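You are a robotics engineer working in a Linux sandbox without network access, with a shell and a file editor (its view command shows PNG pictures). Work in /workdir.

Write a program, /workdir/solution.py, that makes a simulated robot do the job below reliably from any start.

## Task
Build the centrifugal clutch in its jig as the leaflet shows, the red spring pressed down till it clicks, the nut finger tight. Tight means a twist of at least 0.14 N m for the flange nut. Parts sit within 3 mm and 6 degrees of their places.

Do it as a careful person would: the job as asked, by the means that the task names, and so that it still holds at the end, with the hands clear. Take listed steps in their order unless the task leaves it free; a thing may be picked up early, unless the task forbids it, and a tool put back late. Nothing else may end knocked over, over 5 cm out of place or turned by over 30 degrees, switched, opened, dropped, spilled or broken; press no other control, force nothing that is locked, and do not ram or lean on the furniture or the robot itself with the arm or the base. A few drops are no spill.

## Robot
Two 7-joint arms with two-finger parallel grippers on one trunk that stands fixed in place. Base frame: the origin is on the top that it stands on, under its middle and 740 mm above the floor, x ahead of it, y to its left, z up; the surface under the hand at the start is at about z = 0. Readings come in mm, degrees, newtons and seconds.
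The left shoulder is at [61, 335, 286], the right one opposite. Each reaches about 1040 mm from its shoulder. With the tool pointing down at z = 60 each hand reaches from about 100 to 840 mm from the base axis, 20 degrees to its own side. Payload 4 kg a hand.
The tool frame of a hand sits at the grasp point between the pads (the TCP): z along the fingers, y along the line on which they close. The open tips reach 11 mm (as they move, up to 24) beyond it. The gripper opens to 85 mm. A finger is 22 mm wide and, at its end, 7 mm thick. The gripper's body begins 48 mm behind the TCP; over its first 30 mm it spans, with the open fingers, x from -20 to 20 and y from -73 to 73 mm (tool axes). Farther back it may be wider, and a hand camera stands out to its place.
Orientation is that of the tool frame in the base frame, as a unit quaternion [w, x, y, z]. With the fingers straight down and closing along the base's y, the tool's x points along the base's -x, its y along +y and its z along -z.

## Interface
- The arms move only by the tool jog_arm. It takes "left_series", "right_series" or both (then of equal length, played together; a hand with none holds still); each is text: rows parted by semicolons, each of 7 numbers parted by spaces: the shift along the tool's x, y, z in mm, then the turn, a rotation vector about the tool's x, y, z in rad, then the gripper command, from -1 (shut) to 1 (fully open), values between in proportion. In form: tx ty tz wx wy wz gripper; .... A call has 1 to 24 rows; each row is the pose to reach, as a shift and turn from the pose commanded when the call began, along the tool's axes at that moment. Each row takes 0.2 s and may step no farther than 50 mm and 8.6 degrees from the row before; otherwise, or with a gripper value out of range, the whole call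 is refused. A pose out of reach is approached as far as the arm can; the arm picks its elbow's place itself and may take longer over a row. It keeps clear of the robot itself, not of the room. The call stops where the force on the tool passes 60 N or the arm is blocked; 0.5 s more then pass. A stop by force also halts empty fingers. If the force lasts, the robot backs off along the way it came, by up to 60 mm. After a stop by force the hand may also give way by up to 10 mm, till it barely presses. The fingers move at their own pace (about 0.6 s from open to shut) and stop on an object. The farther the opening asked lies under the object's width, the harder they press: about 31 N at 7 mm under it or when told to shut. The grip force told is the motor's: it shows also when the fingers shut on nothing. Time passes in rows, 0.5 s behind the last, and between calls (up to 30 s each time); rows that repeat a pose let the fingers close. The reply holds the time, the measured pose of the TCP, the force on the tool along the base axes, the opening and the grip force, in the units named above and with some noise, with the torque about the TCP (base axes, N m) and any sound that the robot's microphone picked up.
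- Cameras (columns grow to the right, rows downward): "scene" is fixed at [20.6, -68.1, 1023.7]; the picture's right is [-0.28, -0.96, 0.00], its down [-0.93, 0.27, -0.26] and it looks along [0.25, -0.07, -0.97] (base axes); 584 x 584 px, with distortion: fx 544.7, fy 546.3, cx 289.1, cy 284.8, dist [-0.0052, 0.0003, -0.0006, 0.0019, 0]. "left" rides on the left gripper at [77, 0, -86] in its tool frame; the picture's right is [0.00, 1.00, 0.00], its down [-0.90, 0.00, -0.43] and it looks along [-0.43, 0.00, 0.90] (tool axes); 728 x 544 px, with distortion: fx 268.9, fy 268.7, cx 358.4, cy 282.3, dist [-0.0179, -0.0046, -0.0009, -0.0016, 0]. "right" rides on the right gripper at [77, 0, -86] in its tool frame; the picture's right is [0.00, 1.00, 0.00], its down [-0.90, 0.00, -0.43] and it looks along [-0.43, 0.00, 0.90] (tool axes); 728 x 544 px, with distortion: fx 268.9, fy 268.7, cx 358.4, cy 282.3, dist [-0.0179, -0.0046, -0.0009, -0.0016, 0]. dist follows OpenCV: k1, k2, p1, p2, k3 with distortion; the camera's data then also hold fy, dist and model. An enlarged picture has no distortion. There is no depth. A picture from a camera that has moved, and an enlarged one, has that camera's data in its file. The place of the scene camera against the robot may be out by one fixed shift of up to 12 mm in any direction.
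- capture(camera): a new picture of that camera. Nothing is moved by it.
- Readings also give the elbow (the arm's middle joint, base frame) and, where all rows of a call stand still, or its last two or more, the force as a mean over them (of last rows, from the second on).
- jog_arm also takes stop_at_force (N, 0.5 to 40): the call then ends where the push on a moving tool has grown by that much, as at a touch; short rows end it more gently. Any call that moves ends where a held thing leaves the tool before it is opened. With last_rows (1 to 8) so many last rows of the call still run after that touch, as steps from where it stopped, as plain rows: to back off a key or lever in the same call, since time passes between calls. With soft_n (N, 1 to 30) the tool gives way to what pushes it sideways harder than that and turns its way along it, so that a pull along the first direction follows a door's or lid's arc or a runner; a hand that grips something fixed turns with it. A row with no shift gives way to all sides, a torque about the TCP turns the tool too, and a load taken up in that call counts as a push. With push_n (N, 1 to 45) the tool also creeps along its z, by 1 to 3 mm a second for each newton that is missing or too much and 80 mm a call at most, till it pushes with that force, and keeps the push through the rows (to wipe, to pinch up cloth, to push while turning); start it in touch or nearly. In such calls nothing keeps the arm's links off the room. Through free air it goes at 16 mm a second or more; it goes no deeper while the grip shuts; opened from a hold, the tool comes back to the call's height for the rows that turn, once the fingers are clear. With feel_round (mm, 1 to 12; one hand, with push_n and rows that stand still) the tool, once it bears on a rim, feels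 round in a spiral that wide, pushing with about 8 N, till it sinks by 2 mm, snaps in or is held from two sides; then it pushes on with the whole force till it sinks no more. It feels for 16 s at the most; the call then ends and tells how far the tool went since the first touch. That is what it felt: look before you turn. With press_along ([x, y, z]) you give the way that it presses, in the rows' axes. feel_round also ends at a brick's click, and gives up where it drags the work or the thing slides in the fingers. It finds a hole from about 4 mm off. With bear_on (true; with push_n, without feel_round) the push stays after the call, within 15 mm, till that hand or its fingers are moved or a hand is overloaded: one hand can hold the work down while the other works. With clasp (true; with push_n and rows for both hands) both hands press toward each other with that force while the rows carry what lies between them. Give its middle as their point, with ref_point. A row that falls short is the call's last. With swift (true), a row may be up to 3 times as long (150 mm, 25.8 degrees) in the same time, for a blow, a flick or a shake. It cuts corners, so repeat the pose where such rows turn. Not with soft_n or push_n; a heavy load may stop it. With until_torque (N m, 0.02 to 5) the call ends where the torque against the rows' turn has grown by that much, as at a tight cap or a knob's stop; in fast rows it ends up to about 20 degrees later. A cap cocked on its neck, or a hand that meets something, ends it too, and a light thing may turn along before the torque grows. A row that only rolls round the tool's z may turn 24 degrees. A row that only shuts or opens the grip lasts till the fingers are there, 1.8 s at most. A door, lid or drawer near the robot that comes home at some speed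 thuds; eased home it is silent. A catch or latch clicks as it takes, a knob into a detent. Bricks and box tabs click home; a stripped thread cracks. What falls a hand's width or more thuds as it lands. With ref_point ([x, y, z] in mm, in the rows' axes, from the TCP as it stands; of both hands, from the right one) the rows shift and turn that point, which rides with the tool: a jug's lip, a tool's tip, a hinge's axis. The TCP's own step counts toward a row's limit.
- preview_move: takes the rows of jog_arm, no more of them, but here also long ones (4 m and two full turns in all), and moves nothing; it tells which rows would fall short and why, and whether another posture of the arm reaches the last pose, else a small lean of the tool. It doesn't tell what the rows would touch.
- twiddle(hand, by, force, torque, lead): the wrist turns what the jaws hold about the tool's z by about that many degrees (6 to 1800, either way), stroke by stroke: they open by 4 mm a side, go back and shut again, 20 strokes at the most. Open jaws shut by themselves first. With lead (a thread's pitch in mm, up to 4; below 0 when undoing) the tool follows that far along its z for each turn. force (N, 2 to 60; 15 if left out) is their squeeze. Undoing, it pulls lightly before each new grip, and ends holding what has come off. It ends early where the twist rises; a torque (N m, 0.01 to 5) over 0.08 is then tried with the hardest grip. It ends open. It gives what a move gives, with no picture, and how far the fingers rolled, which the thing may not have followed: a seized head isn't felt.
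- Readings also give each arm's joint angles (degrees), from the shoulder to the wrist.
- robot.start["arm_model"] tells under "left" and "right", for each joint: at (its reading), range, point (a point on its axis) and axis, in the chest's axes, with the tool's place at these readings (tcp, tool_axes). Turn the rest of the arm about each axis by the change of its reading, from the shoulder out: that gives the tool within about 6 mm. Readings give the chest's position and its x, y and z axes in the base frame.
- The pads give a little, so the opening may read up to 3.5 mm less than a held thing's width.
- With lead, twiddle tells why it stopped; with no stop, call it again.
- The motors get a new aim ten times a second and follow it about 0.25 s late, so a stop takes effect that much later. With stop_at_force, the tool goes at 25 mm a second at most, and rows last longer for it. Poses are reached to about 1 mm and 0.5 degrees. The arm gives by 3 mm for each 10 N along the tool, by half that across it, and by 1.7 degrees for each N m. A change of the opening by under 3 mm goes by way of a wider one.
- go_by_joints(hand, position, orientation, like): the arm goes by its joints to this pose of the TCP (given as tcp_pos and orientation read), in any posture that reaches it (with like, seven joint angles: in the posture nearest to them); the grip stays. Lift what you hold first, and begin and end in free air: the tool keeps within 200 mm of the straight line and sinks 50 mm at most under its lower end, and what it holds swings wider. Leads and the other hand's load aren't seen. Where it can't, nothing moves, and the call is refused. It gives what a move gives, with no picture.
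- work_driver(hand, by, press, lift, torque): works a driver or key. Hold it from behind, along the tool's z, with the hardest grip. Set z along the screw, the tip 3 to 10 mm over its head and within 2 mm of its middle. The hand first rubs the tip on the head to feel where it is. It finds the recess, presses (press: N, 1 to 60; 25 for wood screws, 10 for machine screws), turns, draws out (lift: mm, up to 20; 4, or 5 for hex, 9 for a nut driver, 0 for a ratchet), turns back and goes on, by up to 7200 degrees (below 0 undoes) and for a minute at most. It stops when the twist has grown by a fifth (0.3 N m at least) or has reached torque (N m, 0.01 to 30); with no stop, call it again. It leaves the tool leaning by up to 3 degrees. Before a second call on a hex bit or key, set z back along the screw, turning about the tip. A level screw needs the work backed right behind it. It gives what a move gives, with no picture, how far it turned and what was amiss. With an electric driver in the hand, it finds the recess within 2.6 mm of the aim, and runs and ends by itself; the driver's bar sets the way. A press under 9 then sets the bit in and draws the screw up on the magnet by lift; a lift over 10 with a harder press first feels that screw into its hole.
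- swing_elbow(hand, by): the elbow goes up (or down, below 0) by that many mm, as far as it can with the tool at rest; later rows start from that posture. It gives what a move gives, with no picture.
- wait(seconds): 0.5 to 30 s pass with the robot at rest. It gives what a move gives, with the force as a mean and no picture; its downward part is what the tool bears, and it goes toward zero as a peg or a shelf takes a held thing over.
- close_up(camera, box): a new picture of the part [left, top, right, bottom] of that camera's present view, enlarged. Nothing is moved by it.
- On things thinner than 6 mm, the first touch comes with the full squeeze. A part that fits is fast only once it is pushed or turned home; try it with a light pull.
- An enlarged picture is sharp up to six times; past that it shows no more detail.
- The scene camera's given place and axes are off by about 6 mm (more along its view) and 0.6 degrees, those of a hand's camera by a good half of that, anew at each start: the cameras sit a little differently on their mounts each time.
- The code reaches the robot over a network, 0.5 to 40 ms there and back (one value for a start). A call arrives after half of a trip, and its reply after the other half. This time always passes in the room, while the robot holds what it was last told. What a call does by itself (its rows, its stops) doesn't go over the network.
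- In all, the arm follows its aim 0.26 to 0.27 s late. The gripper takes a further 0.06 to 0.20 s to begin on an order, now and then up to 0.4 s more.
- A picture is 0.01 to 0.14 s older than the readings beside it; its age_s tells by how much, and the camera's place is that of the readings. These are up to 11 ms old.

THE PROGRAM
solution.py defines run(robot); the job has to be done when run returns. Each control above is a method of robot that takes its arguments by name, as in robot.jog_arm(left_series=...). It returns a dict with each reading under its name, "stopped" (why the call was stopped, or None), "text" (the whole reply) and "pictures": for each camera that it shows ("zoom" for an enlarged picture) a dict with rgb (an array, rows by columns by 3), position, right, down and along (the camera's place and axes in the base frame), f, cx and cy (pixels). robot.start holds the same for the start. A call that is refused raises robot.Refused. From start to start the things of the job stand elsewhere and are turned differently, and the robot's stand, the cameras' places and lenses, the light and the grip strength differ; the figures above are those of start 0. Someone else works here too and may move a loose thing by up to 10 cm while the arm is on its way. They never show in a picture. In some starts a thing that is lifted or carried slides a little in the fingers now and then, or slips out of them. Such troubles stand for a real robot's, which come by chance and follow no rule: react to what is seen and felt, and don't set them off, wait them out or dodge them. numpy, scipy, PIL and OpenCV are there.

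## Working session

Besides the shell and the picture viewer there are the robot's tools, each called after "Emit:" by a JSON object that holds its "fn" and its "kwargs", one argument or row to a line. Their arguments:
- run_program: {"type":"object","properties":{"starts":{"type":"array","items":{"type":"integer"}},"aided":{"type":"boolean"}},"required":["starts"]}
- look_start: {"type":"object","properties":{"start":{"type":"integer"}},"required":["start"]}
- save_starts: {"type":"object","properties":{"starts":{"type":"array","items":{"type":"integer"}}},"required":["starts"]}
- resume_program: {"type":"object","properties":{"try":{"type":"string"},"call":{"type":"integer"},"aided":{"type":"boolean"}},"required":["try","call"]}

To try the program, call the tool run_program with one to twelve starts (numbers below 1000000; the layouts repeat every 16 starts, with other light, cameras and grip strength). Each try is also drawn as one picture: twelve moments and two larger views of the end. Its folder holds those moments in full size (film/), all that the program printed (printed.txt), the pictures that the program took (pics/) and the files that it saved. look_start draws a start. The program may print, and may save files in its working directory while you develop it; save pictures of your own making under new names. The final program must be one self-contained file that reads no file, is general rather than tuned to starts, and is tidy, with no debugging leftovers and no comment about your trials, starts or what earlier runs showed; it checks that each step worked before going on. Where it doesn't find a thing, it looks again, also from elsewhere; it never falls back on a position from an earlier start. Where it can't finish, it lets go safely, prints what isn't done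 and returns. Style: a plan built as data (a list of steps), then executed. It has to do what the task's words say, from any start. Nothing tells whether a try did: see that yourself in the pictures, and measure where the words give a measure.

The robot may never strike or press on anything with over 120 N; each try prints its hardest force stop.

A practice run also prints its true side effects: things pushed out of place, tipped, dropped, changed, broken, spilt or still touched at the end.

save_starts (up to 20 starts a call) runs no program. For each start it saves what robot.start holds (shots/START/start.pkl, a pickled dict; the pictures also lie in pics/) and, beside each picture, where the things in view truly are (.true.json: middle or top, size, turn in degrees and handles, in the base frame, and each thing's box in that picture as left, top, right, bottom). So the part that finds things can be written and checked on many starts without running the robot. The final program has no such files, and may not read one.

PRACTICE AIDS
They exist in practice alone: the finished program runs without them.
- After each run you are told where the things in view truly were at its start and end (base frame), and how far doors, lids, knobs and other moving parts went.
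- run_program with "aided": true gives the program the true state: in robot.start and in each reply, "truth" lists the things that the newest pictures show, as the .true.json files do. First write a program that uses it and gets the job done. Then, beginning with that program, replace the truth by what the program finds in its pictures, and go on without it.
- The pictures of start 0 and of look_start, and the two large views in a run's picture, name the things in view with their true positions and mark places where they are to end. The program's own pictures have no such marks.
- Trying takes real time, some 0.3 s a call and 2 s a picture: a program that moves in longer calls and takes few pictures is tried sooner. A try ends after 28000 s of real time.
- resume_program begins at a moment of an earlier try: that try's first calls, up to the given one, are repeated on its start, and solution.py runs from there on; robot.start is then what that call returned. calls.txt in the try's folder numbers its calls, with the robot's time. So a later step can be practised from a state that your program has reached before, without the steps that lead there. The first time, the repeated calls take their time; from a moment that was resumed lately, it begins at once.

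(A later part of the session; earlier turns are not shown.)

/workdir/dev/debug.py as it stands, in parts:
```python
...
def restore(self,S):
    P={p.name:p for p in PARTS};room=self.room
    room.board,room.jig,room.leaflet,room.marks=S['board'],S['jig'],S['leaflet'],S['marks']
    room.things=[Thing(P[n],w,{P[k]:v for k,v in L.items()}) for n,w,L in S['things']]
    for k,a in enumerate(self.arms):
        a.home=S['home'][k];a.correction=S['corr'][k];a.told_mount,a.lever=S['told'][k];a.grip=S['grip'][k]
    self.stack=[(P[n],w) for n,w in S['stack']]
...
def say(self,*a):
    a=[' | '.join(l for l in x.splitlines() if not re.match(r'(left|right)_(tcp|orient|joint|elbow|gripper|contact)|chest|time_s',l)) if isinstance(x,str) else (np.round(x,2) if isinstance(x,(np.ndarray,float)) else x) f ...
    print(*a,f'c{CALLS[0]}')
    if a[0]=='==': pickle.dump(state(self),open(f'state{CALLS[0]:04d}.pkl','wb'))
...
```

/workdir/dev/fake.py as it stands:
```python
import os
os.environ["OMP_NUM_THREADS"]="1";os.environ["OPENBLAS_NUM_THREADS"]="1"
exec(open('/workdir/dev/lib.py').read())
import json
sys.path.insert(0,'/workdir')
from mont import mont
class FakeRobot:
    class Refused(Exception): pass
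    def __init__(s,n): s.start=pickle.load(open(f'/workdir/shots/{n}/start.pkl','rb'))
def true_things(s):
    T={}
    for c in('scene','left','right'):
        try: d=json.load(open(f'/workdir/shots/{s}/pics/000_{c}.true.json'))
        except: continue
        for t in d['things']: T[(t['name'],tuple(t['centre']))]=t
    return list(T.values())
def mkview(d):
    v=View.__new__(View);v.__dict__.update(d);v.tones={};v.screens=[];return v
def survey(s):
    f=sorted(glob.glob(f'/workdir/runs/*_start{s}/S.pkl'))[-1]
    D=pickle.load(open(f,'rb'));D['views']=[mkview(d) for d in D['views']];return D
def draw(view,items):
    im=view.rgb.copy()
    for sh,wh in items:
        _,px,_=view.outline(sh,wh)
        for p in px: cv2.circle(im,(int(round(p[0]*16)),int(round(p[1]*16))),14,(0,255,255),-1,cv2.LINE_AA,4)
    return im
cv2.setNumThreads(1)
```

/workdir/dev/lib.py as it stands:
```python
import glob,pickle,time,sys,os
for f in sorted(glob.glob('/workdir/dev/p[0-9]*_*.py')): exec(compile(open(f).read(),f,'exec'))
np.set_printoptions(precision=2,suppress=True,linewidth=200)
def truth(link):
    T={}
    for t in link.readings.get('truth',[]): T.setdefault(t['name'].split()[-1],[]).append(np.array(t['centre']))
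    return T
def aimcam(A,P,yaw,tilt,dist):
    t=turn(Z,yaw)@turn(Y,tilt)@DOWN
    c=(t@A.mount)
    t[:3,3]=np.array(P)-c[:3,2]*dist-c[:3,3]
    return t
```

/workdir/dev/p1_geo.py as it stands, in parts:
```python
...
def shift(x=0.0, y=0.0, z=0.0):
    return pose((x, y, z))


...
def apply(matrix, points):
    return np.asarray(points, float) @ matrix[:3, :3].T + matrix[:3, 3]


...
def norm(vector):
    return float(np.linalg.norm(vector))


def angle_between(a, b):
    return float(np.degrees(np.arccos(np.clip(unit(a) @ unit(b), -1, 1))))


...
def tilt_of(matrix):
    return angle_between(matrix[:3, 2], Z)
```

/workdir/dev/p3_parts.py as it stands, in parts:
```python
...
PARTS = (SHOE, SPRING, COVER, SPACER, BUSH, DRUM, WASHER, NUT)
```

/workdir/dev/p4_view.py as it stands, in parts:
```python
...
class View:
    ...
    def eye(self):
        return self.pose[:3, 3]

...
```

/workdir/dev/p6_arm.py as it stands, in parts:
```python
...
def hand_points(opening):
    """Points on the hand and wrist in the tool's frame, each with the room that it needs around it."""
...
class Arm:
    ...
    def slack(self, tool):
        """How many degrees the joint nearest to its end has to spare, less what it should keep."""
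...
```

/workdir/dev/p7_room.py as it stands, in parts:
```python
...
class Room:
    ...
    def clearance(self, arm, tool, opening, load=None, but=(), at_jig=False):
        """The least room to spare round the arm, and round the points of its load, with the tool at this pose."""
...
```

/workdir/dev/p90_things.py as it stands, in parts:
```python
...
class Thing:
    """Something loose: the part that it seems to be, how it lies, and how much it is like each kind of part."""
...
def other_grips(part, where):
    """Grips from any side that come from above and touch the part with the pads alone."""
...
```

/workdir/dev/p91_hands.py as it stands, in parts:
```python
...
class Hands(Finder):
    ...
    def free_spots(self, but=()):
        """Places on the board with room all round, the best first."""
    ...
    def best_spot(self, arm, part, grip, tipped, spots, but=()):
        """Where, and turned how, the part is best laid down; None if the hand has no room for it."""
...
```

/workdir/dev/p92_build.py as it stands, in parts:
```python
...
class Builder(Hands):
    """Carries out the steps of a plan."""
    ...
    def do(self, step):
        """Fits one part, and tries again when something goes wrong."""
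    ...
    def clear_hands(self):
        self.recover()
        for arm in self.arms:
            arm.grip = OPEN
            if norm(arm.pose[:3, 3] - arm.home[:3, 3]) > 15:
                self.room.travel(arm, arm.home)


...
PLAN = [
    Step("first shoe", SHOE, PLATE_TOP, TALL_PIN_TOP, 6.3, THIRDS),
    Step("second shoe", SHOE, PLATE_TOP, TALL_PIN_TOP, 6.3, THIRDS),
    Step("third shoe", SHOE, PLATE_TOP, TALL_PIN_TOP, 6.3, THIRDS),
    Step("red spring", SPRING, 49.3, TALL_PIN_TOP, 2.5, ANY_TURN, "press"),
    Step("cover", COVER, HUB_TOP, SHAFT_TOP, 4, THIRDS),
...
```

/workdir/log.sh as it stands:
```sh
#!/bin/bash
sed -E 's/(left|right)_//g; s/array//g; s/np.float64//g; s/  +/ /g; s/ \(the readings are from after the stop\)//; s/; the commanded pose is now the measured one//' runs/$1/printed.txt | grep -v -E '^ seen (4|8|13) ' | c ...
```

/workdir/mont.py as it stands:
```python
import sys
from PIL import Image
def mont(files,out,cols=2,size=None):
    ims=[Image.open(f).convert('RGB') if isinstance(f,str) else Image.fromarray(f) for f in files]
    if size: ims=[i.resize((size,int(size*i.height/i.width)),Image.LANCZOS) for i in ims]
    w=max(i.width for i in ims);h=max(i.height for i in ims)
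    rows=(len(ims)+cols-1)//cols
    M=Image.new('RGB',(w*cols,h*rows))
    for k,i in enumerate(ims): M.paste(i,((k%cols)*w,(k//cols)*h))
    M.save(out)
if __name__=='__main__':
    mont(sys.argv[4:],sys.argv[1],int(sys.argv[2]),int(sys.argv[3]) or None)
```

View /tmp/m.png

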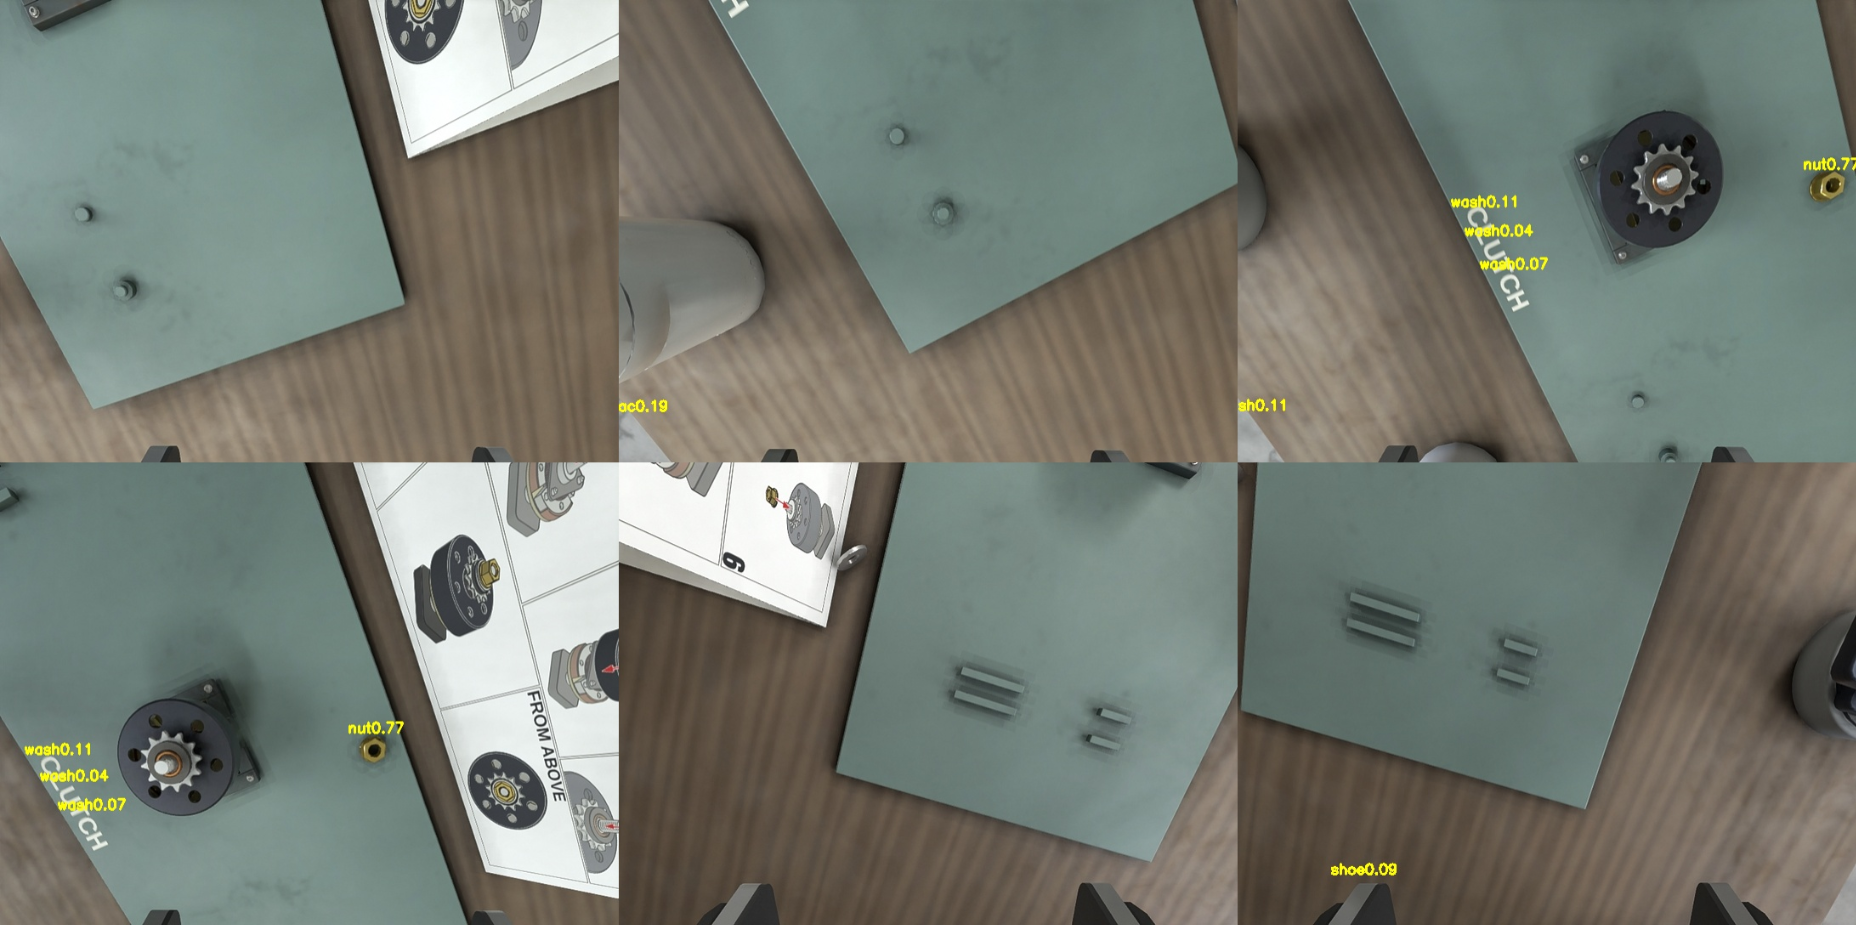

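```bash
cd /workdir; ./log.sh 012_start4 420 | sed -n '/== red spring/,/== spacer/p'; sed -n '210,218p' runs/012_start4/calls.txt; grep -h -B2 -A1 "heard: \(snap\|pop\)" runs/012_start*/printed.txt | grep down | cut -c1-120; ls runs/012_start4 | grep -v '^n0\|^n1'
```

```text
== red spring c189
 17 c195 t900 inspect spring {'spring': 0.66} at [229.9 74.9 25.3] tilt 0.3
 18 c198 t906 before spring right jig=True open=60.4 (-130.3961113388393, ([ 0., -0., 0.])) 0.73 at [229.9 74.7 25.1] tilt 0.0
 descent False 0.27 False [0.9, 0.5, -0.2] [-0.7 -0.08 -0.27] c204
 closed 46.7 46.4 28.5 [0.0, 0.0, -0.6] c205
 in hand [0.55 0.57] across 0.5 tipped 1.4 spin -0.1 slid False [-0.4 0.04 -0.02] [-0.63 0.03 0.08] 46.7 c210
 19 c210 t924 held spring at [449.5 21.4 125.5] tilt 0.3
 down False 0.33 [0.3, -0.6, 3.1] [-0.1 -0.14 -0. -0.32 0.08 0.05] c213
 !! heard: snap c214
 press 30 mean force: [0.01, -0.14, 0.12] | wrist_torque: [-0.01, -0.01, 0.01] | grip_width: 84.7 | mean force: [-5.46, -7.78, 25.32] | wrist_torque: [-0.23, 0.29, -0.13] | grip_width: 46.7 | right joints allow a turn about the tool's z of: [270.0, -170.0] | heard: snap c214
 !! heard: pop c215
 seen 0 0.59 [0.45 0.48 0.81] 1.4 0.0 c223
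 20 c223 t960 seated spring 0.5853829792661736 at [450.1 20.8 66.6] tilt 1.4
Done: red spring.
== cover c223
 21 c229 t970 inspect cover {'cover': 0.68} at [230. -22.9 24.3] tilt 0.4
 22 c232 t975 before cover right jig=True open=69 (-60.07127011098299, ([ 0., -0., 0.])) 0.68 at [229.9 -23.1 24.3] tilt 0.1
 descent False 0.36 False [0.2, -0.7, 0.2] [ 0.35 0.61 -0.36] c234
 closed 54.0 55 32.5 [-0.7, -0.1, 0.0] c235
 in hand [0.65 0.67] across 0.3 tipped 1.0 spin -0.2 slid False [-0.24 0.1 0.01] [-0.41 0.11 0.16] 54.0 c240
 23 c240 t993 held cover at [450.7 26.5 122.5] tilt 0.3
 jig [ 0.27 0.42 -0. 0. 0. 0.08] 0.59 c241
 !! heard: snap c247
 down True 1.61 [-0.4, -0.6, 0.3] [ 0.19 -0.29 0.01 -0.07 0.02 0.18] c247
 seen 0 0.69 [-0.34 0.32 0.41] 0.1 0.2 c255
 24 c255 t1026 seated cover 0.6924457204428425 at [449.8 27.9 70.8] tilt 0.1
Done: cover.
== spacer c255
210 334.5 s close_up
211 336.4 s jog_arm
212 338.0 s jog_arm
213 340.3 s jog_arm
214 342.5 s jog_arm
215 344.5 s jog_arm
216 346.0 s jog_arm
217 346.3 s preview_move
218 348.2 s jog_arm
   down True -0.37 [-1.1, -2.3, -0.9] [-0.09  0.13  0.01 -0.16 -0.08  0.24] c298
   down False -0.22 [1.7, 1.4, 0.6] [ 0.22 -0.42  0.01 -0.1  -0.17 -0.  ] c195
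   down True -0.42 [0.3, 0.5, 0.0] [-0.42 -0.35 -0.01 -0.29  0.12  0.21] c225
   down False 0.33 [0.3, -0.6, 3.1] [-0.1  -0.14 -0.   -0.32  0.08  0.05] c213
   down True 1.61 [-0.4, -0.6, 0.3] [ 0.19 -0.29  0.01 -0.07  0.02  0.18] c247
   down False -0.31 [0.3, 1.1, 4.0] [-0.23 -0.23  0.01 -0.02 -0.14  0.18] c253
calls.txt
film
film.png
pics
printed.txt
solution.py
state0055.pkl
state0092.pkl
state0126.pkl
state0189.pkl
state0223.pkl
state0255.pkl
state0316.pkl
state0347.pkl
state0380.pkl
state0411.pkl
```

```bash
cd /workdir; cat >> dev/fake.py <<'EOF'
exec(open('/workdir/dev/debug.py').read())
def load(f):
    f=glob.glob('/workdir/runs/'+f)[0];D=pickle.load(open(f,'rb'));S=D.get('state',D)
    b=Builder(FakeRobot(int(re.search(r'start(\d+)',f).group(1))%16));b.link.readings.update(S['readings']);restore(b,S)
    if 'views' in D: D['views']=[mkview(d) for d in D['views']]
    return b,D
P={p.name:p for p in PARTS}
STEP={s.part:s for s in PLAN}
EOF
cat > dev/resume.py <<'EOF'
def resumed(robot,f):
    S=pickle.load(open(f,'rb'));S=S.get('state',S)
    class R:
        Refused=robot.Refused
        def __getattr__(s,k): return getattr(robot,k)
    r=R();st=dict(S['readings']);st.update({k:v for k,v in robot.start.items() if k!='pictures'})
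    st['pictures']={n:dict(l,rgb=np.zeros(l['rgb'],np.uint8)) for n,l in zip(('left','right'),S['lens'])}
    r.start=st
    b=Builder(r);restore(b,S);CALLS[0]=int(re.findall(r'\d+',f)[-1])
    return b
def run_from(robot,f,count=10):
    b=resumed(robot,f);todo=PLAN[len(b.stack):]
    try:
        for k in range(min(count,len(todo))):
            b.wanted=[p for p in PARTS if any(s.part is p for s in todo[k:])]
            b.say('==',todo[k].name);b.do(todo[k]);print('Done')
    except (Trouble,Lost) as t: print('STOP',t)
    b.clear_hands()
EOF
cat > /tmp/c.py <<'EOF'
exec(open('/workdir/dev/fake.py').read())
import collections
for f in sys.argv[1:]:
    b,D=load(f);part=P[D['part']];th=Thing(part,D['where']);b.room.things=[t for t in b.room.things if norm(t.middle-th.middle)>15]+[th]
    print(f,th.middle,tilt_of(th.where),D['where'][:3,2],[(t.part.name,t.middle.round()) for t in b.room.things if t.solid and norm(t.middle-th.middle)<120])
    G=other_grips(part,th.where);spots=b.free_spots([th]);print(len(G),spots)
    C=collections.Counter();best={}
    for g in G:
        slant=angle_between(g.tool[:3,2],-Z)
        if slant>=62: C['slant']+=1;continue
        for arm in b.arms:
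            tool=th.where@g.tool
            if min(arm.slack(tool),arm.slack(tool@shift(z=-30)))<0: C['slack']+=1;continue
            c=b.room.clearance(arm,tool,g.pinch.width+5,but=[th])
            if c<-1.8: C['room']+=1;best[round(c,1)]=(arm.name,g.pinch.width,round(slant),round(angle_between(tool[:3,2],-Z)));continue
            goal=b.best_spot(arm,part,g,np.eye(4),spots,[th])
            C['spot' if goal is None else 'ok']+=1
            if C['spot']<6 and goal is None: print('nospot',arm.name,g.pinch.width,round(slant),round(angle_between(tool[:3,2],-Z)),apply(g.tool,hand_points(round(g.pinch.width))[:,:3])[:,2].min())
    print(C,sorted(best.items())[-4:])
EOF
timeout 500 python3 /tmp/c.py '012_start8/n063*pkl' '012_start12/n018*pkl'
```

```text
012_start8/n063*pkl [321.16  70.68  23.27] 102.4240014639672 [-0.85  0.49 -0.22] [('nut', array([321.,  71.,  23.]))]
2016 [array([320.53,  69.88,  14.  ]), array([ 280.51, -170.11,   14.  ]), array([240.53,  69.89,  14.  ]), array([ 340.49, -290.12,   14.  ])]
Counter({'slant': 1748, 'slack': 277, 'room': 259}) [(-4.0, ('right', 22, 60, 51)), (-3.6, ('right', 22, 60, 42)), (-3.5, ('right', 22, 60, 42)), (-2.6, ('right', 22, 60, 42))]
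012_start12/n018*pkl [ 162.94 -130.65   13.87] 89.64930979781396 [-0.99  0.11  0.01] [('bush', array([ 169., -218.,    9.])), ('shoe', array([ 163., -131.,   14.]))]
390 [array([ 349.1 , -290.25,   14.  ]), array([329.54, -30.22,  14.  ]), array([249.54, -30.08,  14.  ]), array([ 249.17, -250.08,   14.  ])]
Counter({'slant': 270, 'room': 141, 'slack': 99}) [(-21.3, ('right', 57.9, 40, 50)), (-21.0, ('right', 57.9, 40, 50)), (-19.8, ('right', 57.9, 40, 50)), (-19.0, ('right', 57.9, 40, 50))]
```

```bash
cd /workdir && ls && wc -l dev/*.py && cat dev/p1_geo.py dev/p2_shape.py dev/p3_parts.py
```

```text
build.py
dev
log.sh
mont.py
pics
runs
shots
solution.py
start0
tt.py
    39 dev/base0.py
    57 dev/debug.py
     6 dev/ed.py
    57 dev/ex.py
    36 dev/fake.py
    12 dev/lib.py
    12 dev/main_aided.py
    82 dev/meas.py
    92 dev/p1_geo.py
   122 dev/p2_shape.py
   107 dev/p3_parts.py
   170 dev/p4_view.py
   200 dev/p5_find.py
   247 dev/p6_arm.py
   144 dev/p7_room.py
   137 dev/p8_job.py
   215 dev/p90_things.py
   337 dev/p91_hands.py
   210 dev/p92_build.py
    18 dev/resume.py
  2300 total
"""Builds the centrifugal clutch in its jig. Lengths are in mm, angles in degrees, poses are 4 x 4 matrices."""
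import functools
import itertools
from dataclasses import dataclass

import cv2
import numpy as np
from scipy.optimize import least_squares
from scipy.spatial import cKDTree
from scipy.spatial.transform import Rotation

X, Y, Z = np.eye(3)


# ---------------------------------------------------------------- poses

def pose(position=(0, 0, 0), rotation=None):
    matrix = np.eye(4)
    matrix[:3, 3] = position
    if rotation is not None:
        matrix[:3, :3] = rotation
    return matrix


def shift(x=0.0, y=0.0, z=0.0):
    return pose((x, y, z))


def turn(axis, angle):
    return pose(rotation=Rotation.from_rotvec(unit(axis) * np.radians(angle)).as_matrix())


def twist(vector):
    """The pose for a shift (first three numbers) and a rotation vector in rad (last three)."""
    return pose(vector[:3], Rotation.from_rotvec(vector[3:]).as_matrix())


def untwist(matrix):
    return np.r_[matrix[:3, 3], Rotation.from_matrix(matrix[:3, :3]).as_rotvec()]


def inverse(matrix):
    return pose(-matrix[:3, :3].T @ matrix[:3, 3], matrix[:3, :3].T)


def apply(matrix, points):
    return np.asarray(points, float) @ matrix[:3, :3].T + matrix[:3, 3]


def unit(vectors):
    vectors = np.asarray(vectors, float)
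    return vectors / (np.linalg.norm(vectors, axis=-1, keepdims=True) + 1e-12)


def norm(vector):
    return float(np.linalg.norm(vector))


def angle_between(a, b):
    return float(np.degrees(np.arccos(np.clip(unit(a) @ unit(b), -1, 1))))


def wrap(angle, period=360.0):
    return (angle + period / 2) % period - period / 2


def heading(vector):
    return float(np.degrees(np.arctan2(vector[1], vector[0])))


def polar(radius, angle):
    return np.stack([radius * np.cos(np.radians(angle)), radius * np.sin(np.radians(angle))], -1)


def swing(a, b):
    """The smallest turn that takes direction a to direction b."""
    axis = np.cross(a, b)
    if norm(axis) < 1e-6:
        axis = np.cross(a, X if abs(unit(a)[0]) < 0.9 else Y)
    return turn(axis, angle_between(a, b))


def turned_in_place(matrix, rotation):
    return pose(matrix[:3, 3], rotation[:3, :3] @ matrix[:3, :3])


def levelled(matrix):
    return turned_in_place(matrix, swing(matrix[:3, 2], Z))


def tilt_of(matrix):
    return angle_between(matrix[:3, 2], Z)


# ---------------------------------------------------------------- shapes

def arc(radius, start=0.0, end=360.0, at=(0, 0)):
    whole = abs(end - start) == 360
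    count = max(3, int(abs(end - start) / 6))
    return polar(radius, np.linspace(start, end, count, endpoint=not whole)) + at


def rectangle(x0, x1, y0, y1):
    return np.array([[x0, y0], [x1, y0], [x1, y1], [x0, y1]], float)


class Shape:
    """A solid made of prisms along z. It knows its edges, and what it hides from a camera."""

    def __init__(self, spacing=1.0, cell=0.5):
        self.spacing, self.cell = spacing, cell
        self.points, self.tangents = np.zeros((0, 3)), np.zeros((0, 3))
        self.walls, self.prisms, self.hoops = [], [], []
        self.grid = None

    def prism(self, outline, z0, z1, holes=(), bevel=0.0, foot=True, drawn=True, hollow=False):
        """Adds a prism with a counter-clockwise outline. A hollow one has only edges, one not drawn only bulk."""
        if not hollow:
            self.prisms.append((outline, holes, z0, z1))
        for loop in [outline, *(hole[::-1] for hole in holes)] if drawn else []:
            along = unit(np.roll(loop, -1, 0) - loop)
            before = np.roll(along, 1, 0)
            outward = np.c_[along[:, 1], -along[:, 0]]
            cosine = (along * before).sum(1)
            inward = -(outward + np.roll(outward, 1, 0)) / (1 + cosine[:, None])
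            self.walls.append((loop, outward, cosine < 0.8, z0, z1 - bevel))
            self.rim(loop, z1 - bevel)
            if bevel:
                self.rim(loop + bevel * inward, z1)
            if foot:
                self.rim(loop, z0)
        return self

    def cylinder(self, radius, z0, z1, at=(0, 0), bore=0.0, **options):
        return self.prism(arc(radius, at=at), z0, z1, [arc(bore, at=at)] if bore else [], **options)

    def hoop(self, radius, thickness):
        self.hoops.append((radius, thickness / 2))
        return self.cylinder(radius + thickness / 3, thickness / 6, thickness * 5 / 6,
                             bore=radius - thickness / 3, drawn=False)

    def rim(self, loop, z):
        closed = np.vstack([loop, loop[:1]])
        run = np.r_[0, np.cumsum(np.linalg.norm(np.diff(closed, axis=0), axis=1))]
        count = max(8, int(run[-1] / self.spacing))
        marks = (np.arange(count) + 0.5) * run[-1] / count
        points = np.c_[np.interp(marks, run, closed[:, 0]), np.interp(marks, run, closed[:, 1]), np.full(count, z)]
        along = unit(np.diff(closed, axis=0))[np.searchsorted(run, marks) - 1]
        self.points = np.vstack([self.points, points])
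        self.tangents = np.vstack([self.tangents, np.c_[along, np.zeros(count)]])

    def build(self):
        """Fills the grid of cells that tells inside from outside."""
        self.corners = np.vstack([np.c_[outline, np.full(len(outline), z)]
                                  for outline, _, *heights in self.prisms for z in heights])
        self.low, self.high = self.corners.min(0) - 1, self.corners.max(0) + 1
        self.middle = (self.low + self.high) / 2
        self.radius = float(np.linalg.norm(self.corners - self.middle, axis=1).max())
        size = np.ceil((self.high - self.low) / self.cell).astype(int) + 1
        self.grid = np.zeros(size, bool)
        for outline, holes, z0, z1 in self.prisms:
            layer = np.zeros(size[:2], np.uint8)
            for loop, value in [(outline, 1), *((hole, 0) for hole in holes)]:
                cells = np.round((loop - self.low[:2]) / self.cell * 16).astype(np.int32)
                cv2.fillPoly(layer, [cells[:, ::-1].copy()], value, shift=4)
            layer = cv2.erode(layer, np.ones((3, 3), np.uint8))
            first, last = np.round((np.array([z0, z1]) - self.low[2]) / self.cell).astype(int)
            self.grid[:, :, first + 1:last] |= layer[:, :, None] > 0
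        inward = np.cross(Z, self.tangents)
        (below, above), (out_below, out_above) = ([self.contains(self.points + side * inward + up * Z)
                                                   for up in (-1.2, 1.2)] for side in (1.0, -1.0))
        flush = below & above & (out_below == out_above)
        self.points, self.tangents = self.points[~flush], self.tangents[~flush]
        return self

    def contains(self, points):
        cells = np.round((points - self.low) / self.cell).astype(int)
        cells = np.clip(cells, 0, np.array(self.grid.shape) - 1)
        return self.grid[cells[..., 0], cells[..., 1], cells[..., 2]]

    def hides(self, points, eye):
        """Which of the points this solid hides from the eye (all in the solid's own frame)."""
        rays = unit(eye - points)
        with np.errstate(divide="ignore", invalid="ignore"):
            a, b = (self.low - points) / rays, (self.high - points) / rays
        enter = np.maximum(np.nanmax(np.minimum(a, b), 1), 0.3)
        leave = np.nanmin(np.maximum(a, b), 1)
        hidden = np.zeros(len(points), bool)
        hit = leave > enter
        if hit.any():
            steps = enter[hit, None] + np.arange(0, (leave - enter)[hit].max(), 1.6 * self.cell)
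            hidden[hit] = self.contains(points[hit, None] + rays[hit, None] * steps[..., None]).any(1)
        return hidden

    def edges(self, eye):
        """Points and directions of the edges and outlines that an eye sees."""
        points, tangents = [self.points], [self.tangents]
        for loop, outward, sharp, z0, z1 in self.walls:
            facing = ((eye[:2] - loop) * outward).sum(1) > 0
            heights = np.arange(z0 + self.spacing / 2, z1, self.spacing)
            for corner in loop[sharp | (facing != np.roll(facing, 1))]:
                points.append(np.c_[np.tile(corner, (len(heights), 1)), heights])
                tangents.append(np.tile(Z, (len(heights), 1)))
        for radius, half in self.hoops:
            angles = np.arange(0, 360, np.degrees(self.spacing / radius))
            core = np.c_[polar(radius, angles), np.full(len(angles), half)]
            along = np.c_[polar(1, angles + 90), np.zeros(len(angles))]
            across = half * unit(np.cross(along, eye - core))
            points += [core + across, core - across]
            tangents += [along, along]
        points, tangents = np.vstack(points), np.vstack(tangents)
        end_on = np.abs((unit(eye - points) * tangents).sum(1)) > 0.96
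        seen = ~self.hides(points, eye) & ~end_on
        return points[seen], tangents[seen]


# ---------------------------------------------------------------- the kit

BOARD_SIZE, BOARD_TOP = np.array([640.0, 300.0]), 14.0
LEAFLET_WIDTH, LEAFLET_HEIGHT, LEAFLET_LEAN, WALL_BEHIND = 420.0, 265.0, 134.0, 212.0
PIN_CIRCLE, SHORT_PIN_ANGLE = 28.0, 62.0
PLATE_TOP, SHORT_PIN_TOP, HUB_TOP, TALL_PIN_TOP, SHOULDER, SHAFT_TOP = 39.2, 47.2, 55.2, 62.2, 82.5, 96.3
THREAD_PITCH, NUT_TORQUE = 1.25, 0.22
THIRDS = (0, 120, 240)


def sector(inner, outer, start, end):
    return np.vstack([arc(outer, start, end), arc(inner, end, start)])


def back_plate_shape():
    shape = Shape(1.2).cylinder(35.5, PLATE_TOP - 2.5, PLATE_TOP, bevel=0.4)
    shape.cylinder(11, PLATE_TOP, HUB_TOP, bevel=0.75).cylinder(6, HUB_TOP, SHOULDER, bevel=0.6)
    shape.cylinder(4.9, SHOULDER, SHAFT_TOP, bevel=0.7, foot=False)
    for angle in THIRDS:
        shape.cylinder(3, PLATE_TOP, TALL_PIN_TOP, at=polar(PIN_CIRCLE, angle), bevel=1.15)
        shape.cylinder(2.5, PLATE_TOP, SHORT_PIN_TOP, at=polar(PIN_CIRCLE, angle + SHORT_PIN_ANGLE), bevel=1.15)
    return shape.build()


def shoe_shape():
    holes = [arc(3.4, at=polar(27.9, 0)), arc(3.15, at=polar(27.8, 62.3))]
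    shape = Shape().prism(sector(12.9, 34, -14, 96.8), 0, 10.1, holes)
    return shape.prism(sector(34, 36.3, 14.4, 96.8), 0.2, 10.1).prism(sector(12.9, 16.9, -14, 96.8), 10.1, 16.1).build()


def cover_shape():
    outline = np.vstack([arc(6.7, angle - 60, angle + 60, polar(PIN_CIRCLE, angle)) for angle in THIRDS])
    return Shape().prism(outline, 0, 2.4, [arc(6.5), *(arc(3.6, at=polar(PIN_CIRCLE, a)) for a in THIRDS)]).build()


def drum_shape():
    holes = [arc(9), *(arc(4.2, at=polar(28, angle)) for angle in range(0, 360, 60))]
    teeth = np.vstack([polar(np.array([16.7, 20.4, 20.4, 16.7]), angle + np.array([-9, -2, 2, 9]))
                       for angle in range(15, 360, 30)])
    shape = Shape(1.5).cylinder(40.3, 0, 25, bore=37.3, drawn=False).cylinder(40.3, 0, 27.3, hollow=True)
    shape.prism(arc(39.5), 25, 28, holes, foot=False).cylinder(14.1, 28, 43.4, bore=9, foot=False)
    return shape.prism(teeth, 35.7, 39.3, [arc(14.1)]).build()


def nut_shape():
    shape = Shape(0.7).cylinder(11, 0, 1.5, bore=5.1)
    return shape.prism(polar(9.8, np.arange(0, 360, 60)), 1.5, 11.8, [arc(5.1)], bevel=0.6).build()


def ring_shape(radius, bore, height, bevel):
    return Shape(0.7).cylinder(radius, 0, height, bore=bore, bevel=bevel).build()


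@dataclass
class Pinch:
    """A way to hold a part: the point between the pads, the heading of the closing line, the width there,
    how far the tips reach past the point, and how far the pads sit to the side of it."""
    point: tuple
    heading: float
    width: float
    depth: float
    aside: float = 0.0
    for_fitting: bool = True


@dataclass(eq=False)
class Part:
    """A kind of part. `colour` is in colour logs against the board; `period` is the turn that leaves it the same
    (0: any); `two_faced`: it fits either way up; `rests`: the angles, about its first pinch, at which it can lie."""
    name: str
    shape: Shape
    colour: tuple
    period: float
    two_faced: bool
    pinches: list
    rests: tuple = (0,)

    @property
    def height(self):
        return 2 * self.shape.middle[2]


def all_round(step, start, *pinch, **options):
    return [Pinch(pinch[0], angle, *pinch[1:], **options) for angle in range(start, 360, step)]


BOARD = Shape(8, 2).prism(rectangle(-1, 1, -1, 1) * BOARD_SIZE / 2, 0, BOARD_TOP, foot=False).build()
BACK_PLATE = back_plate_shape()
STEEL, BLACKENED = (0.2, 0.13, 0.02), (-0.65, 0.14, 0.04)
RED, BRONZE, BRASS = (-0.45, 0.9, -0.04), (-0.8, 0.46, -0.39), (-0.25, 0.23, -0.5)
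SHOE = Part("shoe", shoe_shape(), STEEL, 360, False,
            [Pinch((14.35, 13.9, 8), 130.2, 57.9, 3, -3), Pinch((14.35, 13.9, 8), 310.2, 57.9, 3, 3),
             *(Pinch((16.35, 14.4, 7), angle, 29, 4, for_fitting=False) for angle in (41.4, 221.4))], (0, 90, -90, 165))
SPRING = Part("spring", Shape().hoop(20.7, 5).build(), RED, 0, True, all_round(15, 0, (0, 0, 2.5), 46.4, 2, 3))
COVER = Part("cover", cover_shape(), BLACKENED, 120, True,
             [Pinch((*polar(7, a), 1.2), a + flip, 55, 3.2) for a in THIRDS for flip in (0, 180)])
SPACER = Part("spacer", ring_shape(12, 6.35, 7.9, 0.4), STEEL, 0, True, all_round(15, 0, (0, 0, 4), 24, 2.5), (0, 90))
BUSH = Part("bush", ring_shape(8.55, 6.25, 18, 0.6), BRONZE, 0, True, all_round(15, 0, (0, 0, 9), 17, 5), (0, 90))
DRUM = Part("drum", drum_shape(), BLACKENED, 60, False,
            all_round(15, 0, (0, 0, 37.5), 38.5, 6) + all_round(15, 0, (0, 0, 16), 80.6, 8, for_fitting=False),
            (0, 90, 150, 180))
WASHER = Part("washer", ring_shape(13, 5.2, 2.4, 0.3), STEEL, 0, True, all_round(15, 0, (0, 0, 1.2), 26, 3.2))
NUT = Part("nut", nut_shape(), BRASS, 60, False,
           all_round(30, 0, (0, 0, 0.8), 22, 4, for_fitting=False) + all_round(60, 30, (0, 0, 7.5), 17, 4), (0, 102, 180))
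PARTS = (SHOE, SPRING, COVER, SPACER, BUSH, DRUM, WASHER, NUT)
```

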